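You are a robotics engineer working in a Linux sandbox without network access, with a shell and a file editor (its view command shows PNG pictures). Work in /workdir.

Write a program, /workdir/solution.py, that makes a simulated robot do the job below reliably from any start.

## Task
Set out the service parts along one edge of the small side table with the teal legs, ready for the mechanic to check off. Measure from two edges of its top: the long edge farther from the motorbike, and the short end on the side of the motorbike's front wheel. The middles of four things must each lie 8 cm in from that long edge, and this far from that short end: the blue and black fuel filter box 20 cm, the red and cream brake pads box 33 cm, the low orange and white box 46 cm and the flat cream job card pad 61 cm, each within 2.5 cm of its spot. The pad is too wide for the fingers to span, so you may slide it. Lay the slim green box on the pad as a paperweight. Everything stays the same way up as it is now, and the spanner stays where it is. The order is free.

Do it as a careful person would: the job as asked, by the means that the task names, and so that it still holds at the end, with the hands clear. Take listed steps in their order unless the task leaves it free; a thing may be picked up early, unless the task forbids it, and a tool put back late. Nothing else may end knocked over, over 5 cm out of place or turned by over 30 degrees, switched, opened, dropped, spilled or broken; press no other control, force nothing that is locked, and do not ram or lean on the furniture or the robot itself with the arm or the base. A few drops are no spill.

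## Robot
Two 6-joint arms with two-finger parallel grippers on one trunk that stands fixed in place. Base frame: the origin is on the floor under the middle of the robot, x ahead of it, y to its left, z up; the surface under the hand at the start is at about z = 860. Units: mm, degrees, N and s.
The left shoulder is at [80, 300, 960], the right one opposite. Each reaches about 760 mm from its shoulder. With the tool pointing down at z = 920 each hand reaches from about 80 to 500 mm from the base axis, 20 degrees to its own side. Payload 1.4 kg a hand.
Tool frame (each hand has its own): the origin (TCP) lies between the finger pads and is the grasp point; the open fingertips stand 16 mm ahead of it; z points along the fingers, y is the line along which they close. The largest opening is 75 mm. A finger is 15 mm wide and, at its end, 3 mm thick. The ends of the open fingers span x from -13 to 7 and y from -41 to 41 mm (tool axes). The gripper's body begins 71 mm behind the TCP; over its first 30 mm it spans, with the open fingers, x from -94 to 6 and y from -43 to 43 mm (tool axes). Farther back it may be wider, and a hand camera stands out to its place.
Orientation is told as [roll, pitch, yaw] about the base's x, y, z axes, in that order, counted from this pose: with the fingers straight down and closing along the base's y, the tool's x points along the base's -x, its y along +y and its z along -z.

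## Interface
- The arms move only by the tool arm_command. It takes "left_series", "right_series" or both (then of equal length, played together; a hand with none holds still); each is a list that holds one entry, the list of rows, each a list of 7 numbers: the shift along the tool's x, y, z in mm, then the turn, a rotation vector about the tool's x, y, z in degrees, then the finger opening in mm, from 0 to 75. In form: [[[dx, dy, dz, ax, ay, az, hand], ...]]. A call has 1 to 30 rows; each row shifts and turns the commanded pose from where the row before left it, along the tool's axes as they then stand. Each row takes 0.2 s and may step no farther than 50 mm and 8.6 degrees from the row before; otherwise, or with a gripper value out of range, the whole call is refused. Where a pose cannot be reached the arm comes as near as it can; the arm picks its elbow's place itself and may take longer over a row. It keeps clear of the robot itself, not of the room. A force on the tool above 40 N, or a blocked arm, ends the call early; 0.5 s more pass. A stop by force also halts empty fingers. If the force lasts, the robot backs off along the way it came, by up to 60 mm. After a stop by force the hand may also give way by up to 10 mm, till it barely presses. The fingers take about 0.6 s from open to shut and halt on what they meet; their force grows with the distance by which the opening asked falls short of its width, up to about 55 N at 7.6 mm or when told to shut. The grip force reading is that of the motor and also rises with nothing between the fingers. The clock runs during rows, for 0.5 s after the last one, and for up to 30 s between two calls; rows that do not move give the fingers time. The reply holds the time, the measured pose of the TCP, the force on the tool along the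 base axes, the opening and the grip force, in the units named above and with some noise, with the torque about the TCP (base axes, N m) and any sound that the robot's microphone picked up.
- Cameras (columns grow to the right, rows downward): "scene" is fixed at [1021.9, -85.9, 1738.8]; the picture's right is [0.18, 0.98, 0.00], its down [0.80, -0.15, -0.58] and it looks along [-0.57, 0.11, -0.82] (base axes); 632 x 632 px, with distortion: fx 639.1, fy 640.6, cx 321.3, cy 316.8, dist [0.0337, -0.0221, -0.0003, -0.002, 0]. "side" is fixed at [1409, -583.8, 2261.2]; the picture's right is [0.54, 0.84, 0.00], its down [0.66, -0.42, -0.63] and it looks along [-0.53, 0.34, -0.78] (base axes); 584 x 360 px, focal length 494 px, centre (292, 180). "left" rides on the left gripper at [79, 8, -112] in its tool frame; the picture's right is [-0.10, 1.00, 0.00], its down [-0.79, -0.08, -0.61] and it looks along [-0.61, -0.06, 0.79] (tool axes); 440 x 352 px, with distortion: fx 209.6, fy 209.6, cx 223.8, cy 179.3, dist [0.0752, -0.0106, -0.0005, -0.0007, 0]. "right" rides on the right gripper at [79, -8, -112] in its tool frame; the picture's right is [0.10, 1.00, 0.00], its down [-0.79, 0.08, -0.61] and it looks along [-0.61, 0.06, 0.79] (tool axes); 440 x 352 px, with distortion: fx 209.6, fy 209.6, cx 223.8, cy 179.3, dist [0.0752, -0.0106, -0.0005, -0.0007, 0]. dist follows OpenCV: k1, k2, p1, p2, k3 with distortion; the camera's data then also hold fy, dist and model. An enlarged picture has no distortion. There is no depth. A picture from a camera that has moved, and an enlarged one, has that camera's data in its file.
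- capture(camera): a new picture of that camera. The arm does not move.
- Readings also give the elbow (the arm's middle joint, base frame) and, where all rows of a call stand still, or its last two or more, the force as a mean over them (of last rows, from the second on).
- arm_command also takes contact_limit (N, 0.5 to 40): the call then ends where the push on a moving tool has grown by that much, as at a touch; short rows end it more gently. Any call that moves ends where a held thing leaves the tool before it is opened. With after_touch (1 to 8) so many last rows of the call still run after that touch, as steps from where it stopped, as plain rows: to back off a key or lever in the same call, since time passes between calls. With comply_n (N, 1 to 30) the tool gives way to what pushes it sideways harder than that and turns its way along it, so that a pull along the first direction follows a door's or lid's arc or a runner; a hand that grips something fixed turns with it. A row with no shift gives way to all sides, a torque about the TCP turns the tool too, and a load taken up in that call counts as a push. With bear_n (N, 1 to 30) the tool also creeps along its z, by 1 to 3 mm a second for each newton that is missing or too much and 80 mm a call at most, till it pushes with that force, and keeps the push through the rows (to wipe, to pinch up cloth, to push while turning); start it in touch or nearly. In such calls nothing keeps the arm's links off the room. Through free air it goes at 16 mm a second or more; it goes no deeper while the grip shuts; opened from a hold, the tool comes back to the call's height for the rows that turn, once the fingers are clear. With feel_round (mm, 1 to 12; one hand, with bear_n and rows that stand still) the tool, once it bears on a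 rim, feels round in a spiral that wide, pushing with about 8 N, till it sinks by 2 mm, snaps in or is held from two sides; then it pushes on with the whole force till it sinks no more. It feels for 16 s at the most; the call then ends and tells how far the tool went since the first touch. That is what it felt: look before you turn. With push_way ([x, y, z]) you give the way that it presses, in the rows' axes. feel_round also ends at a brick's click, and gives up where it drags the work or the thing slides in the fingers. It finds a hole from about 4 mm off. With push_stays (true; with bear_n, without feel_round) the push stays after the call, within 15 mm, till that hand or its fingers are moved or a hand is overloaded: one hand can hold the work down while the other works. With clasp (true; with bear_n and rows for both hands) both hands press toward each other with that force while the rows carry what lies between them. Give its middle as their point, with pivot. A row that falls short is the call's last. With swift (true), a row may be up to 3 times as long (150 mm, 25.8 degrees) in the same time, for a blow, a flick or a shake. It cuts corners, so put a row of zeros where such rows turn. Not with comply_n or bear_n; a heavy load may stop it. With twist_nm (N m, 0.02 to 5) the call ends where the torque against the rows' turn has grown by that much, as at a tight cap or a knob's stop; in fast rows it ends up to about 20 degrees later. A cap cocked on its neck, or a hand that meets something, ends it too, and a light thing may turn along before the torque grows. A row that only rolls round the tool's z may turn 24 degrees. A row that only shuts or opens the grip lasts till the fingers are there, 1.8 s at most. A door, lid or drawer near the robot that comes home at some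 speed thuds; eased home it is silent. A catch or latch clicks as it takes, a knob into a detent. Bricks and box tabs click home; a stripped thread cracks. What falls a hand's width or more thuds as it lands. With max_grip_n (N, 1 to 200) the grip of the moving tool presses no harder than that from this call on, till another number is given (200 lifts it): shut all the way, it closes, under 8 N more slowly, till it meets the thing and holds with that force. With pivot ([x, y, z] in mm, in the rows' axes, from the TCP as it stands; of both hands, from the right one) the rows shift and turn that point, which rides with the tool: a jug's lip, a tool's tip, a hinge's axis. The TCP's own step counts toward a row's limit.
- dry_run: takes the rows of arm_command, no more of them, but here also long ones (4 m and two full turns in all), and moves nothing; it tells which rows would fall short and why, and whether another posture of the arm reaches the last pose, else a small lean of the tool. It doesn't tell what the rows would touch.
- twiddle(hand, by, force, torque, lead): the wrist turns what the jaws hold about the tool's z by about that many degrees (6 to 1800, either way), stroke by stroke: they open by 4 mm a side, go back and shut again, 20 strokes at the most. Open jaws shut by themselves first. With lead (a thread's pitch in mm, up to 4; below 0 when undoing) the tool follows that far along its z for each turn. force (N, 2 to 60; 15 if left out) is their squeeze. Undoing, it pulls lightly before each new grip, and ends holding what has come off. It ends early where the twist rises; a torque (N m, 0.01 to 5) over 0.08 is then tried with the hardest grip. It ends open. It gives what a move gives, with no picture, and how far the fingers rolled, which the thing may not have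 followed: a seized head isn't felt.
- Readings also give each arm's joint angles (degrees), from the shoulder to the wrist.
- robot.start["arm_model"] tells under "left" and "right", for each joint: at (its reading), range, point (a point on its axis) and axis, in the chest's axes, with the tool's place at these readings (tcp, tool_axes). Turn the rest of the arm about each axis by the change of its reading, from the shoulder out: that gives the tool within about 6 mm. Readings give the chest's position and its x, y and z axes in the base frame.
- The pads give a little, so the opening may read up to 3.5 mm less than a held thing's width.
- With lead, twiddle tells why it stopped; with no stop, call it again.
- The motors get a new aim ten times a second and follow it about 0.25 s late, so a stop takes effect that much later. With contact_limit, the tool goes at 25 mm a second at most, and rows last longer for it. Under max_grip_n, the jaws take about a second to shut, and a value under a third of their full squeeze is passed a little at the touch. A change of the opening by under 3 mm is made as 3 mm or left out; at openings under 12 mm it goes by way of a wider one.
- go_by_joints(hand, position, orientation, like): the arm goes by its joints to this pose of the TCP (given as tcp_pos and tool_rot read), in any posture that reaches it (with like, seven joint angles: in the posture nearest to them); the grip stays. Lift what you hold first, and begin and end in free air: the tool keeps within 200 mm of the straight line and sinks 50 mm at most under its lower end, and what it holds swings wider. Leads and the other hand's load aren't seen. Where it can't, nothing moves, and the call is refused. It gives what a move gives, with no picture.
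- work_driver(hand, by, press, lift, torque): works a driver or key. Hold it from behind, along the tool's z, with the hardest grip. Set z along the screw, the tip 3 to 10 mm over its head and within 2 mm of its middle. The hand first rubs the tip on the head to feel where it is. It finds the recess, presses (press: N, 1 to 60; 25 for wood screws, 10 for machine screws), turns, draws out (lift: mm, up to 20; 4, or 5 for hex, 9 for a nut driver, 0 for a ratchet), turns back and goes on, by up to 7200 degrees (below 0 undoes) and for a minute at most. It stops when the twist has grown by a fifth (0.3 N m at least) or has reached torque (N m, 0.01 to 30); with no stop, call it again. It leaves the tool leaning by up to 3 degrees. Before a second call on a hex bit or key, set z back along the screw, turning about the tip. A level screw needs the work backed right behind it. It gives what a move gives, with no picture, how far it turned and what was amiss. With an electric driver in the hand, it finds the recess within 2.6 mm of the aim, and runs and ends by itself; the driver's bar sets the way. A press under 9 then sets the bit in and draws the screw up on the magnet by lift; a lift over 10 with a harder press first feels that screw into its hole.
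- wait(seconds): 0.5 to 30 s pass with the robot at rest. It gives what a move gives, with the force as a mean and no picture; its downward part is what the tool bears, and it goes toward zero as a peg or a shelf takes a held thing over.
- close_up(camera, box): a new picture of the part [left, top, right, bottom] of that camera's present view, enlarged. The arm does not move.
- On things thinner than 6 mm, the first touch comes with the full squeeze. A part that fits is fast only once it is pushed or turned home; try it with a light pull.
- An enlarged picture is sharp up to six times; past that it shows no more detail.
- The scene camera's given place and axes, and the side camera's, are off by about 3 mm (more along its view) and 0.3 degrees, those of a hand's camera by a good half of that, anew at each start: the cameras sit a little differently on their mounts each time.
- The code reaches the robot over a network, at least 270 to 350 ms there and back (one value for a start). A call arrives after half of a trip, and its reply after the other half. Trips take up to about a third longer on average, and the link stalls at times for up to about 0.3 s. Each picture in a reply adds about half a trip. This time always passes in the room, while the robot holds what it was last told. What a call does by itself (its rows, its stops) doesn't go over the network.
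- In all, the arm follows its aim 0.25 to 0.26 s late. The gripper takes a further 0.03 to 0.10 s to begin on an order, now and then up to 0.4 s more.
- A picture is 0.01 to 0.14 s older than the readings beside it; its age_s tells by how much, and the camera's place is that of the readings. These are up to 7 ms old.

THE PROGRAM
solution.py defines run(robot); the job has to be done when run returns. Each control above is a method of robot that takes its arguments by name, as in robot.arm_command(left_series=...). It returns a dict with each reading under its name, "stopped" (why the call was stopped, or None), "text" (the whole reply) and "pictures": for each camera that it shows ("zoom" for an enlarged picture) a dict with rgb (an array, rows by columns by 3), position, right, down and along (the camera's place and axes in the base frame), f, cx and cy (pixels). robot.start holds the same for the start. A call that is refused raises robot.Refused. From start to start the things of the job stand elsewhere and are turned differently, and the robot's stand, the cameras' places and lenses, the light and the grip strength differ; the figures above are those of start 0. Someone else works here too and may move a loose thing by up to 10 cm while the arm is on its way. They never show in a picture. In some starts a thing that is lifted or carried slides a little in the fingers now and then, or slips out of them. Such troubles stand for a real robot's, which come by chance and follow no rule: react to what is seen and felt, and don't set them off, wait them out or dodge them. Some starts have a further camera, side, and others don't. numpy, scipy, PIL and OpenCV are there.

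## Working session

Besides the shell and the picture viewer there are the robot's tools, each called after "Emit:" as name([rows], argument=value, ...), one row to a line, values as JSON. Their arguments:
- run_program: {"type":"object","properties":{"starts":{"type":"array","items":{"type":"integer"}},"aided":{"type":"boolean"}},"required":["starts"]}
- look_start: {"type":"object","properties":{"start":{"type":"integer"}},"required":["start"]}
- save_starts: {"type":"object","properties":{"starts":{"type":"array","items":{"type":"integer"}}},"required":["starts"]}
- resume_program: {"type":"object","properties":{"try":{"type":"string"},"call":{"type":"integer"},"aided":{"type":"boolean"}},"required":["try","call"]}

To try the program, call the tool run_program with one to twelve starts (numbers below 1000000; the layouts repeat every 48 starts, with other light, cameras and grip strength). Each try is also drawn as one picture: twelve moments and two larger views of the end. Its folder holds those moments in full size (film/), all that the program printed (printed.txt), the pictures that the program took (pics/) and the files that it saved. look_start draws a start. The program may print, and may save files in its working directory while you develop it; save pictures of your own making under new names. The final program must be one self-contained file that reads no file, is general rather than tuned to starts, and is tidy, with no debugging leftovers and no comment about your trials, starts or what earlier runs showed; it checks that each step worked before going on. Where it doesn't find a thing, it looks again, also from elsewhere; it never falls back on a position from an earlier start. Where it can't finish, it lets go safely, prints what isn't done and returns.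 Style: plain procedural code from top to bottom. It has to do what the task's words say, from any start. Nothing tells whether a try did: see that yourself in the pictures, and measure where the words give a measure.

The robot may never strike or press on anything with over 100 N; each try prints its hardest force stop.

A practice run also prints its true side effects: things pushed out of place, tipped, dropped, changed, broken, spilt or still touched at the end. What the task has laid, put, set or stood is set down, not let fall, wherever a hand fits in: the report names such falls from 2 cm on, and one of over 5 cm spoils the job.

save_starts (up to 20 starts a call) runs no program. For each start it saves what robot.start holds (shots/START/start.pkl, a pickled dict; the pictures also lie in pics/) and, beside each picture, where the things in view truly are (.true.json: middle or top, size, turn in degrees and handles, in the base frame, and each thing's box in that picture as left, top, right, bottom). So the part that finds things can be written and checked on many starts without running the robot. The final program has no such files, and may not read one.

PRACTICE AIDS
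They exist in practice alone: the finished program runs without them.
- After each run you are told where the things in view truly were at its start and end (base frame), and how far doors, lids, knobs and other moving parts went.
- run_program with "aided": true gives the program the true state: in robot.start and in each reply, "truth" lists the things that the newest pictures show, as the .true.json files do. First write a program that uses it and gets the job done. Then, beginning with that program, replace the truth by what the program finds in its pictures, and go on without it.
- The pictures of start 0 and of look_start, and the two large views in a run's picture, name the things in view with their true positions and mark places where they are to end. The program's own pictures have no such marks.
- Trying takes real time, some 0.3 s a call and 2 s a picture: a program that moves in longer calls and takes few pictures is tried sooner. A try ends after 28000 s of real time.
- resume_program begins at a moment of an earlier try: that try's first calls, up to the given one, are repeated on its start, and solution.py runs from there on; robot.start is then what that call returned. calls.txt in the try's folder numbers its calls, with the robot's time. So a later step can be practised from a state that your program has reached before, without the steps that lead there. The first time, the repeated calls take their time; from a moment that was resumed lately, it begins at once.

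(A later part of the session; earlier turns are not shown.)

```bash
cd /workdir; cat src/3_arm.py src/4_plan.py
```

```text
# ---------------------------------------------------------------- moving an arm
#
# The motors read the joints some degrees off. A tool pose is (p, axes); the arm's "aim" and "read"
# are in the motors' terms, and "offsets" and "rest" turn those into true poses.

def tool_pose(reply, hand):
    axes = Rotation.from_euler("xyz", reply[hand + "_tool_rot"], degrees=True).as_matrix() @ DOWN
    return np.array(reply[hand + "_tcp_pos"], float), axes


def new_arm(robot, hand):
    pose = tool_pose(robot.start, hand)
    return {"robot": robot, "hand": hand, "side": SIDE[hand], "aim": pose, "read": pose, "gap": OPEN, "width": OPEN,
            "offsets": np.zeros(6), "shift": np.zeros(3), "cov": np.diag([2.5] * 6 + [6] * 2) ** 2,
            "rest": np.zeros(6), "mount": np.zeros(3), "holding": False}


def true_joints(arm):
    return joints_for(arm["side"], *arm["read"]) + arm["offsets"]


def true_pose(arm):
    p, axes = links_at(arm["side"], true_joints(arm))[:2]
    return p + arm["shift"] + arm["rest"][3:], turn(arm["rest"][:3]) @ axes


def as_read(arm, p, axes):
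    """What the motors read when the tool is truly at this pose."""
    q = joints_for(arm["side"], p - arm["shift"] - arm["rest"][3:], turn(-arm["rest"][:3]) @ axes)
    return links_at(arm["side"], q - arm["offsets"])[:2]


def send(arm, poses, stride=FAST, still=0, **options):
    """Leads the arm's aim through the poses, with at most stride mm to a row."""
    rows, (p0, axes0) = [], arm["aim"]
    for p, axes in poses:
        swing = rotvec_of(axes0.T @ axes)
        count = int(max(np.linalg.norm(p - p0) / stride, np.linalg.norm(swing) / (stride / 5))) + 1
        rows += [[*((p - p0) / count @ axes0 @ turn(swing * k / count)), *(swing / count), arm["gap"]]
                 for k in range(count)]
        p0, axes0 = p, axes
    rows = np.array(rows + [[0] * 6 + [arm["gap"]]] * still).tolist()
    for first in range(0, len(rows), 30):
        reply = arm["robot"].arm_command(**{arm["hand"] + "_series": [rows[first:first + 30]]}, **options)
        arm["read"], arm["width"] = tool_pose(reply, arm["hand"]), reply[arm["hand"] + "_finger_gap"]
        arm["reply"] = reply  # DEBUG
        if reply["stopped"] or "out of reach" in reply["text"]:
            arm["aim"] = arm["read"]
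            raise Trouble(f"the {arm['hand']} arm stopped: {reply['stopped'] or 'out of reach'}")
    arm["aim"] = p0, axes0


def set_fingers(arm, gap, **options):
    arm["gap"] = gap
    send(arm, [], still=3, **options)


def nudge(arm, shift, stride=SLOW, **options):
    send(arm, [(arm["aim"][0] + shift, arm["aim"][1])], stride, **options)


def settle(arm, p, axes, within=1.5, ways=(1, 1, 1)):
    """Makes up for the joints' friction till the tool stands at this true pose. Gives the distance left."""
    p, axes = as_read(arm, p, axes)
    for _ in range(5):
        miss, tilt = (p - arm["read"][0]) * ways, rotvec_of(axes @ arm["read"][1].T)
        if not within < np.abs(miss).max() < 25:
            break
        send(arm, [(arm["aim"][0] + .8 * np.clip(miss, -12, 12), turn(.5 * tilt) @ arm["aim"][1])], SLOW)
    return np.linalg.norm((p - arm["read"][0]) * ways)


def go(arm, poses, stride=FAST, **options):
    """Moves through true poses."""
    send(arm, [as_read(arm, *pose) for pose in poses], stride, **options)


def go_by_joints(arm, goals):
    """Moves through true joint angles, each joint at an even pace."""
    poses, q = [], true_joints(arm)
    for goal in goals:
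        steps = np.linspace(q, goal, int(np.abs(goal - q).max() / 3.5) + 2)[1:]
        poses += zip(*links_at(arm["side"], steps - arm["offsets"])[:2])
        q = goal
    send(arm, poses, 42)


def follow(arm, poses, pressing):
    """Leads the tool through true poses a stretch at a time, making up for its lag; a press is kept up."""
    lead = arm["aim"][0] - arm["read"][0]
    for first in range(0, len(poses), 6):
        stretch = [as_read(arm, *pose) for pose in poses[first:first + 6]]
        send(arm, [(p + lead, axes) for p, axes in stretch], SLOW)
        miss = stretch[-1][0] - arm["read"][0]
        if np.linalg.norm(miss) > 30:
            raise Trouble(f"the {arm['hand']} hand is held back")
        lead = lead + .6 * miss * [1, 1, not pressing]


def touch_down(arm, drop):
    """Lowers the tool till it, or what it holds, stands on something that lies about drop below."""
    floor = arm["read"][0][2] - drop
    nudge(arm, -drop * UP)
    stalls = 0
    for _ in range(12):
        height = arm["read"][0][2]
        nudge(arm, -4 * UP)
        stalls = stalls + 1 if height - arm["read"][0][2] < 1.3 else 0
        debug('   down', round(arm["read"][0][2] - floor, 1), (arm["read"][0] - arm["aim"][0]))  # DEBUG
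        if stalls > (height > floor + 5) + (height > floor + 10):
            return
    raise Trouble(f"the {arm['hand']} hand finds nothing to rest on")


def parked(side):
    return joints_for(side, np.array([215.0, 430 * side, 1010]), tool_axes(40 * side, 5))


# ---------------------------------------------------------------- the cameras and the arms

def mask_arm(view, arm, grow):
    p, axes = true_pose(arm)
    joints = links_at(arm["side"], true_joints(arm))[2]
    bodies = [part @ axes.T + p for part in hand_parts(arm["side"], arm["width"])]
    bodies += [np.vstack([CUBE * 80 + joints[k], CUBE * 80 + joints[k + 1]]) for k in (1, 2, 3)]
    for body in bodies:
        view["free"] = view["free"] & ~outline(view, body, grow)


def room_view(arms, camera, shift=np.zeros(6)):
    """A new picture of a fixed camera, set true by shift, with the arms masked out."""
    view = make_view(arms[0]["robot"].capture(camera=camera)["pictures"][camera])
    view = shifted(view, shift, view["eye"])
    for arm in arms:
        mask_arm(view, arm, 5)
    return view


def hand_view(arm):
    """A new picture of the hand's camera, posed as well as is known, with the hand masked out."""
    view = make_view(arm["robot"].capture(camera=arm["hand"])["pictures"][arm["hand"]])
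    (p, axes), (true_p, true_axes) = arm["read"], true_pose(arm)
    view["eye"] = view["eye"] + axes @ arm["mount"]
    for part in hand_parts(arm["side"], arm["width"])[:6]:
        view["free"] &= ~outline(view, part @ axes.T + p, 5)
    return shifted(view, np.append(rotvec_of(true_axes @ axes.T), true_p - p), p)


def find_mount(arm):
    """Finds how far the hand's camera sits off its place, from the outline of the open fingers."""
    view, (p, axes) = hand_view(arm), arm["read"]
    view = {**view, "eye": (view["eye"] - p) @ axes, "axes": axes.T @ view["axes"]}
    z, back, thick = FINGER.T
    half = arm["width"] / 2
    lines = [np.stack([0 * z + FINGER_X, half + thick, z], 1), np.stack([back, half + .4 + (16 - z) / 18, z], 1)[:5]]
    lines += [line * [1, -1, 1] for line in lines]
    points = np.concatenate([line[:-1] + share * np.diff(line, axis=0) for line in lines for share in (.2, .4, .6, .8)])
    ways = np.concatenate([np.diff(line, axis=0) / 10 for line in lines for _ in range(4)])
    shift = np.zeros(3)
    for reach in (12, 9, 6, 4, 3):
        offsets, strengths, gain = match_edges({**view, "eye": view["eye"] + shift}, points, ways, reach)
        shift += robust_step(-gain, offsets, strengths, reach, np.eye(3) / 4, shift)[0]
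    if np.mean(strengths * (np.abs(offsets) < 1.5)) > .5:
        arm["mount"] = shift


def in_sight(view, world):
    """The things of which enough shows in the view, with the number of their pixels."""
    sizes = {name: (outline(view, corners(name, world[name])) & view["free"] & ~hiding(view, world, name)).sum()
             for name in TITLE if name in world and project(view, corners(name, world[name]))[1].min() > 15}
    return {name: size for name, size in sizes.items() if size > 250}


def gone(view, world, names):
    """Those of the named things that this view should show well, but doesn't."""
    shares = colours(view, world)
    return [name for name in names if shown_share(view, world, name) > .5
            and likeness(view, shares, world, name) < .35]


def look_by_hand(arm, world, target=None):
    """Learns from the hand's camera where the tool truly is. Gives the view and the world as seen in it."""
    arm["rest"] = np.zeros(6)
    view, p = hand_view(arm), true_pose(arm)[0]
    _, _, points, ways = links_at(arm["side"], true_joints(arm))
    slopes = np.hstack([np.vstack([ways.T, np.radians(np.cross(ways, p - points)).T]), np.eye(6)[:, 3:5]])
    cov = arm["cov"] + np.eye(8) * .3 ** 2
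    expected = slopes @ cov @ slopes.T + np.diag([.4, .4, .4, 2, 2, 2]) ** 2
    shares, sizes = colours(view, world), in_sight(view, world)
    sums = {name: row_sums(shares, name) for name in sizes}

    def score(shifts):
        total, back = -.5 * (shifts @ np.linalg.inv(expected) * shifts).sum(1), turn(-shifts[:, :3])
        for name, size in sizes.items():
            middles = np.einsum("nij,nj->ni", back, world[name][:3] - p - shifts[:, 3:]) + p
            total += .7 * evidence(view, sums[name], name, middles, back @ spin(world[name][3])) / np.sqrt(size)
        return total

    shift, left, seen, quality = fit_edges(view, world, dict.fromkeys(["table", *sizes], 1.2), expected, p,
                                           (6, 6, 4, 4, 3, 3, 2, 2), climb(score, np.zeros(6), expected))
    view = shifted(view, shift, p)
    debug_look(arm, view, seen, quality, shift, expected, sizes)  # DEBUG
    if target and (target not in sizes or quality[target] < .45 or likeness(view, shares, seen, target) < .3):
        raise Trouble(f"the {TITLE[target]} is not where it was")
    if sizes:
        gain = cov @ slopes.T @ np.linalg.inv(expected)
        arm["offsets"], arm["shift"] = arm["offsets"] + (gain @ shift)[:6], arm["shift"] + [*(gain @ shift)[6:], 0]
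        arm["cov"] = cov - gain @ (expected - left) @ gain.T
        arm["rest"] = shift - slopes @ gain @ shift
    return view, seen


# ---------------------------------------------------------------- planning one move
#
# A hold is a way to take a thing: the tool's pose in the thing's own axes, the opening of the
# fingers, the way in from above ("away"), and the pose that the thing has once it is held.

def make_hold(p, axes, gap, taken, slide, cost):
    away = .6 * UP - axes[:, 2]
    return {"p": p, "axes": axes, "gap": gap, "away": away / np.linalg.norm(away), "taken": taken,
            "slide": slide, "cost": cost}


def grasps(name, pose):
    """Holds across a box's width. Where the hand comes askew, the closing fingers turn the box."""
    length, width, height = SIZE[name]
    twists = np.linspace(-1, 1, 2 * round(TWIST[name] / 9) + 1) * TWIST[name]
    for heading, lean, back, twist, gap in product((0, 180), (0, 15, 30, 42, 52, 62, 70), (0, .15, .28, .38), twists,
                                                   {OPEN, min(OPEN, width + 28)}):
        ahead = spin(heading)[:, 0]
        p = -back * length * ahead + UP * max(23 - height / 2, height / 2 - 22)
        # The open fingers are centred on the stretch of the box that lies between them.
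        behind = min((.5 - back) * length, 18 + lean / 2)
        middle = to_world(pose, p + ahead * (22 - behind) / 2)
        taken = np.append(middle - spin(pose[3] + twist) @ (p + ahead * (22 - behind) / 2), pose[3] + twist)
        cost = (lean / 45) ** 2 + (twist / 14) ** 2 + 40 * back ** 2 + (OPEN - gap) / 20
        yield make_hold(p, tool_axes(heading, lean), gap, taken, False, cost)


def presses(name, pose):
    """Holds with the fingertips on a thing's top, to slide it."""
    length, width, height = SIZE[name]
    for heading, lean, along in product(range(0, 360, 15), (0, 15, 30, 42, 52, 60), (-.25, 0, .25)):
        axes = tool_axes(heading, lean)
        tip = axes @ [FINGER_X * (lean > 0), 0, FINGER[0, 0]]
        cost = (lean / 30) ** 2 + 60 * along ** 2
        yield make_hold(np.array([along * length, 0, height / 2]) - tip, axes, max(width - 34, 0), pose, True, cost)


def tool_at(hold, poses, away=0):
    frames = spin(poses[..., 3])
    return poses[..., :3] + frames @ (hold["p"] + away * hold["away"]), frames @ hold["axes"]


def hover_at(arm, hold, poses):
    """The tool's pose over the thing, drawn a little toward the shoulder."""
    p, axes = tool_at(hold, poses, 110)
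    out = (p - [60, 300 * arm["side"], 0]) * [1, 1, 0]
    return p - 20 * out / np.linalg.norm(out, axis=-1, keepdims=True), axes


def hand_points(arm, hold, gap, away=0):
    """Points of the hand, in the held thing's axes."""
    return np.concatenate(hand_parts(arm["side"], gap)) @ hold["axes"].T + hold["p"] + away * hold["away"]


def rim_points(name):
    square = CUBE[[0, 2, 6, 4, 0]] * SIZE[name]
    return np.linspace(square[:-1], square[1:], 9, endpoint=False).reshape(-1, 3)


def spread(points, poses):
    return points @ np.swapaxes(spin(poses[:, 3]), 1, 2) + poses[:, None, :3]


def room(world, skip, clouds):
    """How close each cloud of points comes to a thing, counted up to 50 mm."""
    least, low, high = np.full(len(clouds), 50.0), clouds.min(1), clouds.max(1)
    for name in world:
        if name not in ("table", *skip):
            box = corners(name, world[name])
            near = ((low < box.max(0) + 50) & (high > box.min(0) - 50)).all(1)
            least[near] = np.minimum(least[near], box_distance(name, world[name], clouds[near]).min(1))
    return least


def crowding(gaps, least=4):
    return np.where(gaps > least, 3 * ramp(gaps, 35, 0) ** 2 + 12 * ramp(gaps, 14, 0) ** 2, np.inf)


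def strain(arm, p, axes):
    """Cost of tool poses for the arm's joints; endless where they are out of range."""
    q = joints_for(arm["side"], p - arm["shift"], axes) - arm["offsets"]
    margin = np.minimum(q - JOINT_RANGE[:, 0], JOINT_RANGE[:, 1] - q)
    return np.where(margin.min(-1) > 0, 3 * (ramp(margin, EASY_MARGIN, 0) ** 2).sum(-1), np.inf)


def visit_costs(arm, world, name, hold, poses):
    """Cost of the open hand's way in to, or out from, the thing at each of these poses."""
    cost = (strain(arm, *tool_at(hold, poses)) + .2 * strain(arm, *tool_at(hold, poses, CLEAR))
            + .2 * strain(arm, *hover_at(arm, hold, poses)))
    ok = np.isfinite(cost)
    if ok.any():
        points = np.concatenate([hand_points(arm, hold, hold["gap"], away) for away in (0, 20, CLEAR, 85)])
        skip = [name, "pad"] if poses[0, 2] > TOP + SIZE[name][2] / 2 + 1 else [name]
        cost[ok] += crowding(room(world, skip, spread(points[points[:, 2] < 100], poses[ok])))
    return cost


def fits(arm, name, pose, hold):
    """Whether the hand stays clear of the table and, on its way in, of the thing itself."""
    points = np.concatenate([hand_points(arm, hold, hold["gap"], away) for away in (0, 12, 25, 45)])
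    points = to_world(hold["taken"], points)
    above = points[:, 2] - TOP
    tips = np.linalg.norm(points - tool_at(hold, hold["taken"])[0], axis=1) < 50
    gaps = box_distance(name, pose, points)
    return above.min() > 6 and gaps[~tips].min() > 4 and (hold["slide"] or gaps[tips].min() > 4)


def carry_costs(arm, world, name, hold, poses, least):
    """Cost per mm of moving the held thing through each of these poses."""
    cost = 1 + strain(arm, *tool_at(hold, poses))
    cost[edge_room(world["table"], poses[:, :3]) < min(45, edge_room(world["table"], hold["taken"][:3]) - 8)] = np.inf
    ok = np.isfinite(cost)
    points = hand_points(arm, hold, hold["gap"] if hold["slide"] else SIZE[name][1])
    points = np.concatenate([rim_points(name), points[points[:, 2] < 100]])
    cost[ok] += 2 * crowding(room(world, [name], spread(points, poses[ok])), least)
    return cost


def line(start, end, step):
    """Poses from start to end, at most step apart; a degree counts as a mm and a half."""
    way = end - start
    way[3] = wrap(way[3])
    length = np.linalg.norm(way * [1, 1, 1, 1.5])
    return start + np.linspace(0, 1, int(length / step) + 2)[:, None] * way, length


def find_route(arm, world, name, hold, goals, goal_costs, lift):
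    """The cheapest way of the held thing to one of the goals: its cost, its corners in the air, and that goal."""
    start = hold["taken"] + [0, 0, lift, 0]
    if not hold["slide"]:
        start[2] = TOP + SIZE[name][2] / 2 + lift + (SIZE["pad"][2] if name == "green" else 0)
    table, least = world["table"], min(4, room(world, [name], spread(rim_points(name), start[None]))[0] - 2)

    def cost_along(a, b):
        poses, length = line(a, b, 6)
        return carry_costs(arm, world, name, hold, poses, least).mean() * (length + 1)

    def node_of(poses):
        local = to_local(table, poses[..., :3])
        cells = np.round(np.stack([local[..., 0] + 390, local[..., 1] + 195, poses[..., 3] - start[3]]) / 15)
        return np.ravel_multi_index(cells.astype(int), nodes.shape, mode="wrap")

    a, b, yaw = np.meshgrid(np.arange(-390, 391, 15), np.arange(-195, 196, 15), np.arange(0, 360, 15), indexing="ij")
    nodes = np.arange(a.size).reshape(a.shape)
    grid = np.column_stack([to_world(table, np.stack([a, b, 0 * a], -1).reshape(-1, 3)), start[3] + yaw.ravel()])
    grid[:, 2] = start[2]
    grid[node_of(start)] = start
    cost = carry_costs(arm, world, name, hold, grid, least)
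    steps = [step for step in product((-1, 0, 1), repeat=3) if step > (0, 0, 0)]
    first = np.tile(nodes.ravel(), len(steps))
    second = np.concatenate([np.roll(nodes, step, (0, 1, 2)).ravel() for step in steps])
    weights = (cost[first] + cost[second]) / 2 * np.repeat(np.linalg.norm(steps * np.array([15, 15, 22]), axis=1), a.size)
    ok = np.isfinite(weights)
    graph = coo_matrix((weights[ok], (first[ok], second[ok])), (a.size, a.size)).tocsr()
    spent, before = dijkstra(graph, False, node_of(start), True)
    totals = spent[node_of(goals)] / 200 + goal_costs
    best = totals.argmin()
    if not np.isfinite(totals[best]):
        return None
    trail, node = [np.array([*goals[best, :2], start[2], goals[best, 3]])], before[node_of(goals[best])]
    while node >= 0 and before[node] >= 0:
        trail, node = [grid[node]] + trail, before[node]
    trail = [start] + trail
    spent = np.cumsum([0] + [min(cost_along(*pair), 1e4) for pair in zip(trail, trail[1:])])
    kept = [0]
    while kept[-1] < len(trail) - 1:
        i = kept[-1]
        kept.append(next((k for k in range(len(trail) - 1, i + 1, -1)
                          if cost_along(trail[i], trail[k]) < 1.03 * (spent[k] - spent[i])), i + 1))
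    return totals[best], [trail[k] for k in kept], goals[best]


def lookout(arm, pose):
    """Joint angles that hold the hand high, with its camera on this place."""
    way = pose[:2] - [60, 300 * arm["side"]]
    heading, reach = np.degrees(np.arctan2(way[1], way[0])), np.clip(np.linalg.norm(way) - 70, 260, 465)
    p = np.array([60, 300 * arm["side"], TOP + 145]) + reach * spin(heading)[:, 0]
    return joints_for(arm["side"], p, tool_axes(heading, np.interp(reach, [330, 465], [5, 24])))


def hover_joints(arm, hold, pose):
    p, axes = hover_at(arm, hold, pose)
    return joints_for(arm["side"], p - arm["shift"], axes)


def can_swoop(arm, world, hold, pose):
    """Whether the hand can go by its joints between the lookout and its place over the thing."""
    p, axes = links_at(arm["side"], np.linspace(lookout(arm, pose), hover_joints(arm, hold, pose), 12))[:2]
    points = np.concatenate(hand_parts(arm["side"], hold["gap"]))
    return room(world, [], points @ np.swapaxes(axes, 1, 2) + p[:, None]).min() > 12


def plan_move(arms, world, name, goals, goal_costs, slide, lift=LIFT):
    """The best move of a thing to one of the goals, by either arm, or None."""
    pose, options = world[name], []
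    goal_costs = goal_costs + crowding(room(world, [name, "pad"] if name == "green" and goals[0, 2] > TOP + 20 else [name],
                                            spread(rim_points(name), goals)))
    goals, goal_costs = goals[np.isfinite(goal_costs)], goal_costs[np.isfinite(goal_costs)]
    if not len(goals):
        return None
    for arm, hold in product(arms, list((presses if slide else grasps)(name, pose))):
        cost = hold["cost"] + visit_costs(arm, world, name, hold, hold["taken"][None])[0]
        if np.isfinite(cost) and fits(arm, name, pose, hold):
            if hold["taken"][3] != pose[3]:
                cost += crowding(room(world, [name], spread(rim_points(name), line(pose, hold["taken"], 10)[0][1:]))).max()
            easiest = (goal_costs + strain(arm, *tool_at(hold, goals))).min()
            options.append((cost + easiest, cost, arm, hold))
    best, tries = None, 0
    for least, cost, arm, hold in sorted(options, key=lambda option: option[0]):
        if not np.isfinite(least) or tries == 14 or best and (least + 2 > best["cost"] or tries > 5):
            break
        ends = goal_costs + visit_costs(arm, world, name, hold, goals)
        if not np.isfinite(ends).any() or not can_swoop(arm, world, hold, hold["taken"]):
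            continue
        tries += 1
        route = find_route(arm, world, name, hold, goals, ends, 0 if slide else lift)
        if route and can_swoop(arm, {**world, name: route[2]}, hold, route[2]):
            if not best or cost + route[0] < best["cost"]:
                best = {"name": name, "arm": arm, "hold": hold, "cost": cost + route[0], "route": route[1], "goal": route[2]}
    return best


# ---------------------------------------------------------------- choosing the next move

def spot_of(world, spots, name):
    return world["pad"][:2] if name == "green" else spots[name]


def in_place(world, spots, name, within):
    if name == "green" and not in_place(world, spots, "pad", within):
        return False
    return np.linalg.norm(world[name][:2] - spot_of(world, spots, name)) < within + 6 * (name == "green")


def final_poses(world, spots, name):
    """A thing's poses on its spot, and their costs; square to the table is best."""
    yaws = np.arange(0.0, 360, 15)
    pose = np.array([*spot_of(world, spots, name), 0, 0])
    pose[2] = TOP + SIZE[name][2] / 2 + SIZE["pad"][2] * (name == "green")
    costs = (np.abs(wrap(yaws, 90)) > 1) * 2.5
    if name == "pad":
        costs += np.abs(wrap(yaws + world["table"][3] - world["pad"][3])) / 15
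    return pose + np.outer(yaws + world["table"][3], [0, 0, 0, 1]), costs


def kept_free(world, spots, name, todo):
    """Poses that a thing is yet to take: on its spot and, for the pad, all the way there."""
    pose = np.array([*spots[name], TOP + SIZE[name][2] / 2, world[name][3]])
    if name == "pad":
        return line(world[name], pose, 25)[0]
    return pose + np.outer([0, 45, 90, 135], [0, 0, 0, 1])


def in_the_way(world, name, poses, other):
    """Whether another thing stands where this one would be at these poses."""
    return room({other: world[other]}, [], spread(rim_points(name), poses)).min() < 10


def spare_poses(world, spots, name, todo, yaws):
    """Poses where a thing is in nobody's way, and their distances from its spot."""
    a, b, yaw = np.meshgrid(np.arange(-330, 331, 30), np.arange(-135, 136, 30), yaws)
    poses = np.column_stack([to_world(world["table"], np.stack([a, b, 0 * a], -1).reshape(-1, 3)), yaw.ravel()])
    poses[:, 2] = TOP + SIZE[name][2] / 2
    rims = spread(rim_points(name), poses)
    gaps = room(world, [name], rims)
    for other in todo:
        if other not in (name, "green"):
            for pose in kept_free(world, spots, other, todo):
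                gaps = np.minimum(gaps, room({other: pose}, [], rims))
    poses, gaps = poses[gaps > 22], gaps[gaps > 22]
    costs = (50 - gaps) / 10 + 2 * np.abs(np.cos(np.radians(poses[:, 3] - world["table"][3])))
    return poses, np.linalg.norm(poses[:, :2] - spots["pad" if name == "green" else name], axis=1), costs


def choose_move(arms, world, spots, todo):
    """A move straight to a spot if there is one; else one that clears the way or brings a thing nearer."""
    square = world["table"][3] + np.arange(0, 360, 45)
    for lift in (LIFT, 45, 105):
        moves = []
        for name in todo:
            goals, costs = final_poses(world, spots, name)
            if name != "pad" and "pad" in todo and (
                    name == "green" or in_the_way({name: goals[0]}, "pad", kept_free(world, spots, "pad", todo), name)):
                continue
            move = plan_move(arms, world, name, goals, costs, name == "pad", lift)
            if move and move["cost"] < 9:
                return move
            moves += [move] * bool(move)
        if moves:
            return min(moves, key=lambda move: move["cost"])
        for name in todo:
            wanted = kept_free(world, spots, "pad" if name == "green" else name, todo)
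            blockers = [other for other in todo if other not in (name, "pad") and name != "green"
                        and in_the_way(world, name, wanted, other)]
            for mover in blockers or [name]:
                for slide in {"pad": [True], "brake": [False]}.get(mover, [False, True]):
                    yaws = [world[mover][3]] if slide and mover in ("pad", "green") else square
                    poses, distances, costs = spare_poses(world, spots, mover, todo, yaws)
                    now = np.linalg.norm(world[mover][:2] - spots["pad" if mover == "green" else mover])
                    costs += np.maximum(distances, now - 130 if slide else 0) / 40
                    ok = distances < (np.inf if blockers else now - 60)
                    move = ok.any() and plan_move(arms, world, mover, poses[ok], costs[ok], slide, lift)
                    if move:
                        return move
    return None
```

```bash
cd /workdir; cat src/5_job.py src/9_debug.py; cat dev/build.sh dev/util.py dev/p1.py dev/m.py; ls runs shots
```

```text
# ---------------------------------------------------------------- making a move

def withdraw(arm):
    """Takes the open hand up from wherever it is, and parks it."""
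    p, axes = true_pose(arm)
    if p[2] < TOP + 125:
        away = .6 * UP - axes[:, 2]
        first = p + min(CLEAR, TOP + 125 - p[2]) * away / np.linalg.norm(away)
        out, across = spin(true_joints(arm)[0]).T[:2]
        back, lean = np.array(list(product((0, 30, 60, 100, 140), (0, 8, 16)))).T
        ends = np.array([*first[:2], TOP + 135]) - back[:, None] * out, turn(-lean[:, None] * across) @ axes
        best = (strain(arm, *ends) + back / 50 + lean / 20).argmin()
        go(arm, [(first, axes)] * bool(np.isfinite(strain(arm, first, axes))) + [(ends[0][best], ends[1][best])], SLOW + 6)
    go_by_joints(arm, [parked(arm["side"])])


def let_go(arm):
    """Sets down what the hand still holds, opens it and parks it."""
    for _ in range(3):
        try:
            if arm["holding"] and arm["width"] > 15:
                arm["holding"] = False
                touch_down(arm, max(true_pose(arm)[0][2] - arm["held at"] - 12, 0))
            arm["holding"] = False
            set_fingers(arm, OPEN)
            withdraw(arm)
            return
        except (Trouble, arm["robot"].Refused) as trouble:
            print(trouble)


def check_unmoved(arms, cameras, world, names):
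    for camera, shift in list(cameras.items())[:1]:
        for name in gone(room_view(arms, camera, shift), world, names):
            raise Trouble(f"the {TITLE[name]} is not where it was")


def approach(arms, cameras, world, move):
    """Brings the hand to just over the thing, aiming by its camera. Gives the pose at which to take the thing."""
    arm, name, hold = move["arm"], move["name"], move["hold"]
    arm["gap"] = OPEN
    go_by_joints(arm, [lookout(arm, world[name])])
    look_by_hand(arm, world, name)
    arm["gap"] = OPEN if hold["slide"] else hold["gap"]
    go_by_joints(arm, [hover_joints(arm, hold, hold["taken"])])
    check_unmoved(arms, cameras, world, [other for other in TITLE if other in world])
    seen = look_by_hand(arm, world, name)[1][name]
    taken = np.append(to_world(seen, to_local(world[name], hold["taken"][:3])), hold["taken"][3] + seen[3] - world[name][3])
    if not np.isfinite(strain(arm, *tool_at(hold, taken))):
        raise Trouble(f"the {TITLE[name]} is out of reach that way")
    arm["gap"] = hold["gap"]
    return taken


def route_poses(move, start):
    corners_ = [np.array([*start[:2], move["route"][0][2], start[3]])] + move["route"][1:]
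    poses = np.concatenate([line(a, b, 12)[0][1:] for a, b in zip(corners_, corners_[1:])])
    return list(zip(*tool_at(move["hold"], poses)))


def leave(arm, hold, pose):
    go(arm, [tool_at(hold, pose, 20), tool_at(hold, pose, CLEAR), hover_at(arm, hold, pose)], SLOW)
    arm["gap"] = OPEN
    go_by_joints(arm, [lookout(arm, pose), parked(arm["side"])])


def slide_thing(arms, cameras, world, move):
    arm, hold, goal = move["arm"], move["hold"], move["goal"]
    taken = approach(arms, cameras, world, move)
    go(arm, [tool_at(hold, taken, CLEAR), tool_at(hold, taken, 14)], SLOW)
    if settle(arm, *tool_at(hold, taken, 14), 2.5) > 8:
        raise Trouble(f"the hand can't get to the {TITLE[move['name']]}")
    touch_down(arm, 14 * hold["away"][2])
    nudge(arm, -2 * UP)
    follow(arm, route_poses(move, taken), True)
    settle(arm, *tool_at(hold, goal), 2.5, (1, 1, 0))
    p, axes = tool_at(hold, goal)
    go(arm, [(p + 14 * UP, axes)], 7)
    leave(arm, hold, goal)


def carry_thing(arms, cameras, world, move):
    arm, name, hold, goal = move["arm"], move["name"], move["hold"], move["goal"]
    taken = approach(arms, cameras, world, move)
    go(arm, [tool_at(hold, taken, CLEAR)], SLOW)
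    settle(arm, *tool_at(hold, taken, CLEAR), 2)
    nudge(arm, tool_at(hold, taken, 6)[0] - tool_at(hold, taken, CLEAR)[0])
    miss = settle(arm, *tool_at(hold, taken), 2)
    if miss > 7:
        raise Trouble(f"the hand can't get down round the {TITLE[name]}")
    arm["held at"] = true_pose(arm)[0][2]
    set_fingers(arm, 0, max_grip_n=GRIP)
    debug('   grip', round(miss, 1), arm["width"], arm["reply"][arm["hand"] + "_grip_force"], true_pose(arm)[0] - tool_at(hold, taken)[0]); debug_truth(arm, name, taken)  # DEBUG
    if not -6 < arm["width"] - SIZE[name][1] < 8:
        raise Trouble(f"the fingers missed the {TITLE[name]}")
    arm["holding"] = True
    lifted = np.array([*taken[:2], move["route"][0][2], taken[3]])
    nudge(arm, lifted[:3] - taken[:3] + 4 * UP)
    settle(arm, *tool_at(hold, lifted), 4)
    debug_truth(arm, name, lifted)  # DEBUG
    follow(arm, route_poses(move, taken), False)
    settle(arm, *tool_at(hold, move["route"][-1]), 2.5)
    debug_truth(arm, name, move["route"][-1])  # DEBUG
    if arm["width"] < SIZE[name][1] - 8:
        raise Trouble(f"the {TITLE[name]} slipped out")
    touch_down(arm, true_pose(arm)[0][2] - tool_at(hold, goal)[0][2])
    arm["holding"] = False
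    set_fingers(arm, hold["gap"])
    debug_truth(arm, name, goal)  # DEBUG
    leave(arm, hold, goal)


# ---------------------------------------------------------------- looking the table over

def find_spots(arms, table):
    """Looks across the table for the motorbike, and measures the four spots off from the edges that it tells."""
    along, across = spin(table[3]).T[:2]
    for sign, arm in product((1, -1), sorted(arms, key=lambda arm: abs(table[1] - 300 * arm["side"]))):
        normal, shoulder = sign * across, np.array([60, 300 * arm["side"], 0])
        if normal[0] < -.3:
            continue
        way = table[:3] + 800 * normal - shoulder
        heading = np.degrees(np.arctan2(way[1], way[0]))
        p = shoulder + 450 * spin(heading)[:, 0] + (TOP + 320) * UP
        go_by_joints(arm, [joints_for(arm["side"], p, tool_axes(heading, 56))])
        front = bike_front(hand_view(arm), table, normal, along)
        go_by_joints(arm, [parked(arm["side"])])
        if front:
            corner = table[:3] + front * along * SIZE["table"][0] / 2 - normal * SIZE["table"][1] / 2
            return {name: (corner + FROM_EDGE * normal - far * front * along)[:2] for name, far in FROM_END.items()}
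    return None


def survey(arms, cameras, table):
    """Finds the things: with the fixed cameras, and with the hands' where those don't show them."""
    world = {"table": table}
    for camera, shift in cameras.items():
        missing = [name for name in TITLE if name not in world]
        if missing:
            view = room_view(arms, camera, shift)
            world = find_things(view, world, missing)
            debug_view(view, world, camera)  # DEBUG
            if "spanner" not in world and (spanner := find_spanner(view, world)) is not None:
                world["spanner"] = spanner
    for along, across in product((-130, 130, -290, 290), (0,)):
        missing = [name for name in TITLE if name not in world]
        if missing:
            place = to_world(table, np.array([along, across, 0]))
            arm = min(arms, key=lambda arm: abs(place[1] - 300 * arm["side"]))
            go_by_joints(arm, [lookout(arm, place) + [0, -12, 5, 7, 0, 0]])
            view = look_by_hand(arm, world)[0]
            world = find_things(view, world, missing)
            debug_view(view, world, 'hand')  # DEBUG
            go_by_joints(arm, [parked(arm["side"])])
    return world


def do_job(robot, arms):
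    """Gives what isn't done."""
    for arm in arms:
        find_mount(arm)
        withdraw(arm)
    names = [camera for camera in ("scene", "side") if camera in robot.start["pictures"]]
    for _ in range(3):
        views = [room_view(arms, camera) for camera in names]
        if (table := find_table(views)) is not None:
            break
    else:
        return ["the table was not found; nothing was moved"]
    cameras = {camera: shift for camera, view in zip(names, views) if (shift := camera_shift(view, table)) is not None}
    spots = find_spots(arms, table)
    debug('table', table, cameras, spots)  # DEBUG
    if not spots:
        return ["the motorbike was not found; nothing was moved"]
    moved = dict.fromkeys(TITLE, 0)
    for _ in range(24):
        world = survey(arms, cameras, table)
        debug_world(robot, world, spots)  # DEBUG
        todo = [name for name in ORDER if name not in world or name == "green" and "pad" not in world
                or not in_place(world, spots, name, 11 if moved[name] < 3 else 17)]
        move = choose_move(arms, world, spots, [name for name in todo if name in world and "pad" in world])
        if not move:
            break
        debug_move(move, world)  # DEBUG
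        try:
            (slide_thing if move["hold"]["slide"] else carry_thing)(arms, cameras, world, move)
            moved[move["name"]] += 1
        except (Trouble, robot.Refused) as trouble:
            print(f"Trying again: {trouble}")
            debug(move["arm"]["reply"]["text"]); debug_truth(move["arm"], move["name"], world[move["name"]])  # DEBUG
            let_go(move["arm"])
    return [f"the {TITLE[name]} is not in its place" for name in todo]


def run(robot):
    arms = [new_arm(robot, hand) for hand in SIDE]
    try:
        undone = do_job(robot, arms)
    except (Trouble, robot.Refused) as trouble:
        undone = [f"the job was broken off: {trouble}"]
        for arm in arms:
            let_go(arm)
    print("Not done: " + "; ".join(undone) if undone else "All parts are set out.")


import pickle, time
np.set_printoptions(precision=1,suppress=True,linewidth=200,legacy='1.25')
NAMES={'side table top':'table','fuel filter box':'fuel','brake pads box':'brake','jet kit box':'jet','job card pad':'pad','spark plug box':'green','12 mm spanner':'spanner'}
DBG={'n':0,'on':False}
def debug(*a):
    if DBG['on']:
        with open('log.txt','a') as f: print(*a,file=f)
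def truth_world(TT):
    W={}
    for t in TT:
        n=t['name']
        if n not in NAMES: continue
        if 'centre' in t: W[NAMES[n]]=np.array([*t['centre'][:2],t['foot_top_z'][0]+SIZE[NAMES[n]][2]/2,t['yaw'],t['foot_top_z'][1]-t['foot_top_z'][0]-SIZE[NAMES[n]][2]])
    return W
def debug_view(v,W,tag):
    if not DBG['on']: return
    im=np.clip(np.exp(v['log'])-12,0,255).astype(np.uint8)
    cv2.drawContours(im,cv2.findContours(v['free'].astype(np.uint8),cv2.RETR_LIST,cv2.CHAIN_APPROX_NONE)[0],-1,(0,255,255),1)
    for n in W:
        for u in project(v,edge_points(v,W,n)[0])[0]: cv2.circle(im,tuple(np.round(u).astype(int).tolist()),1,(255,0,255),-1)
    DBG['n']+=1; cv2.imwrite(f"v{DBG['n']:02d}_{tag}.jpg",im[...,::-1])
def debug_look(arm,view,seen,quality,shift,expected,sizes):
    if not DBG['on']: return
    debug_view(view,seen,arm['hand']); sh=colours(view,seen)
    debug('   look',DBG['n'],shift,'chi',round(shift@np.linalg.inv(expected)@shift,1),'table',round(quality['table'],2),{n:(round(shown_share(view,seen,n),2),round(likeness(view,sh,seen,n),2),round(quality[n],2)) for n in sizes})
def debug_truth(arm,name,pose):
    if DBG['on'] and 'truth' in arm['robot'].start:
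        W=truth_world(arm['robot'].capture(camera='scene')['truth'])
        if name in W:
            e=W[name]-[*pose,0]; e[3]=wrap(e[3],180); debug('      truth-plan',name,e,'width',arm['width'])
def debug_world(robot,world,spots):
    debug('world',{n:p[[0,1,3]].round() for n,p in world.items() if n!='table'},'off',{n:round(np.linalg.norm(world[n][:2]-spots[n])) for n in spots if n in world})
def debug_move(m,world):
    h=m['hold']; n=m['name']
    debug('MOVE',n,'slide' if h['slide'] else 'carry',m['arm']['hand'],'lean',np.degrees(np.arccos(-h['axes'][2,2])).round(),'twist',(h['taken'][3]-world[n][3]).round(),'p',h['p'],'gap',h['gap'],'cost',round(m['cost'],1),'route',[r.round().tolist() for r in m['route']],'t',m['arm']['reply']['time_s'])
def debug_bike(*a):
    if DBG['on']: pickle.dump(a,open('bike2.pkl','wb'))
_run=run
def run(robot):
    DBG['on']=True
    _run(robot)
#!/bin/bash
# usage: build.sh [extra files]
cd /workdir; cat src/[0-9]_*.py "$@" > solution.py; python3 -m py_compile solution.py && wc -l solution.py
import sys,glob,time,types
sys.path.insert(0,'/workdir/dev')
from common import starts,load,save,montage,pickle,np,cv2,json
src=''.join(open(f).read() for f in sorted(glob.glob('/workdir/src/[0-9]_*.py')))
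S=types.ModuleType('S'); open('/tmp/sol_built.py','w').write(src); exec(compile(src,'/tmp/sol_built.py','exec'),S.__dict__)
np.set_printoptions(precision=1,suppress=True,linewidth=200,legacy='1.25')
NAMES={'side table top':'table','fuel filter box':'fuel','brake pads box':'brake','jet kit box':'jet','job card pad':'pad','spark plug box':'green','12 mm spanner':'spanner'}
def world_of(T):
    W={}
    for n,t in T.items():
        if 'centre' in t: W[NAMES[n]]=np.array([*t['centre'][:2],t['foot_top_z'][0]+S.SIZE[NAMES[n]][2]/2,t['yaw']])
        else: W['table']=np.array([*t['top'][:2],840.,t['yaw']])+np.append(S.spin(t['yaw'])[:,1]*10,0)
    return W
def rot_of(rpy): return S.Rotation.from_euler('xyz',rpy,degrees=True).as_matrix()@S.DOWN
def draw(v,W,scale=1):
    im=cv2.resize(np.clip(np.exp(v['log'])-12,0,255).astype(np.uint8),None,fx=scale,fy=scale,interpolation=cv2.INTER_CUBIC)
    fr=cv2.resize(v['free'].astype(np.uint8),None,fx=scale,fy=scale,interpolation=cv2.INTER_NEAREST)
    cv2.drawContours(im,cv2.findContours(fr,cv2.RETR_LIST,cv2.CHAIN_APPROX_NONE)[0],-1,(0,255,255),1)
    for n in W:
        P,_=S.edge_points(v,W,n)
        for u in S.project(v,P)[0]: cv2.circle(im,tuple(np.round(((u+.5)*scale-.5)).astype(int).tolist()),1,(255,0,255),-1)
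    return im
def mask_arms(v,d):
    for h,side in S.SIDE.items():
        p=np.array(d[h+'_tcp_pos']); R=rot_of(d[h+'_tool_rot']); pts=S.links_at(side,S.joints_for(side,p,R))[2]
        for b in [part@R.T+p for part in S.hand_parts(side,75)]+[np.vstack([S.CUBE*80+pts[k],S.CUBE*80+pts[k+1]]) for k in (1,2,3)]:
            v['free']=v['free']&~S.outline(v,b,5)
def parked_starts(): return sorted({int(p.split('start')[-1].split('/')[0]) for p in glob.glob('/workdir/runs/*/park.pkl')})
def load_parked(s,cam):
    pics,arms=pickle.load(open(sorted(glob.glob(f'/workdir/runs/*_start{s}/park.pkl'))[-1],'rb'))
    v=S.make_view(pics[cam])
    for a in arms: S.mask_arm(v,a,5)
    return v
from util import *
def arms(): return [{'hand':h,'side':sd,'offsets':np.zeros(6),'shift':np.zeros(3)} for h,sd in S.SIDE.items()]
def spots_of(W): return {n:S.to_world(W['table'],np.array([d-400.,126,0]))[:2] for n,d in S.FROM_END.items()}
def describe(m):
    h=m['hold']; lean=np.degrees(np.arccos(-h['axes'][2,2]))
    return f"{m['name']}{'~' if h['slide'] else ''}:{m['arm']['hand'][0]} l{lean:.0f}"+(f" t{m['tw']:.0f}" if abs(m['tw'])>1 else '')+f" c{m['cost']:.0f}"+(f" z{m['lift']:.0f}" if m['lift']>32 else '')+('' if m['final'] else ' STAGE')
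def simulate(W,verbose=False):
    W=dict(W); sp=spots_of(W); A=arms(); out=[]; moves=[]
    for k in range(14):
        todo=[n for n in ('pad','green','jet','fuel','brake') if not S.in_place(W,sp,n,11)]
        if not todo: return True,out,moves
        m=S.choose_move(A,W,sp,todo)
        if not m: return False,out+['STUCK '+str(todo)],moves+[(dict(W),None)]
        n=m['name']; m['tw']=m['hold']['taken'][3]-W[n][3]; m['lift']=m['route'][0][2]-W[n][2]; moves.append((dict(W),m))
        W[n]=m['goal']; m['final']=S.in_place(W,sp,n,11); out.append(describe(m))
    return False,out,moves
def full_world(s):
    W=world_of(load(s)[1])
    if 'spanner' not in W: W['spanner']=np.append(S.to_world(W['table'],np.array([100.,-170,22.5])),W['table'][3])
    return W
if __name__=='__main__':
    for s in ([int(a) for a in sys.argv[1].split(',')] if ',' in sys.argv[1] else starts()[int(sys.argv[1])::2]):
        t=time.time(); ok,out,_=simulate(full_world(s)); print(s,'OK' if ok else 'FAIL',' | '.join(out),f'{time.time()-t:.0f}s',flush=True)
import sys,glob,cv2
from common import *
fs=[f for a in sys.argv[2:] for f in sorted(glob.glob('/workdir/runs/'+a))]
save('a.png',montage([cv2.imread(f)[...,::-1] for f in fs],int(sys.argv[1])))
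runs:
002_start1
004_start0
005_start0
005_start1
005_start2
006_start12
006_start13
006_start17
006_start18
006_start22
006_start26
006_start3
006_start30
006_start33
006_start5
006_start6
006_start8
007_start0
007_start3
008_start11
008_start17
008_start20
008_start33
008_start4
008_start9
009_start0
009_start14

shots:
0
1
10
11
12
13
14
15
16
17
18
19
2
20
21
22
23
24
25
26
27
28
29
3
30
31
32
33
34
35
37
38
39
4
5
6
7
8
9
```

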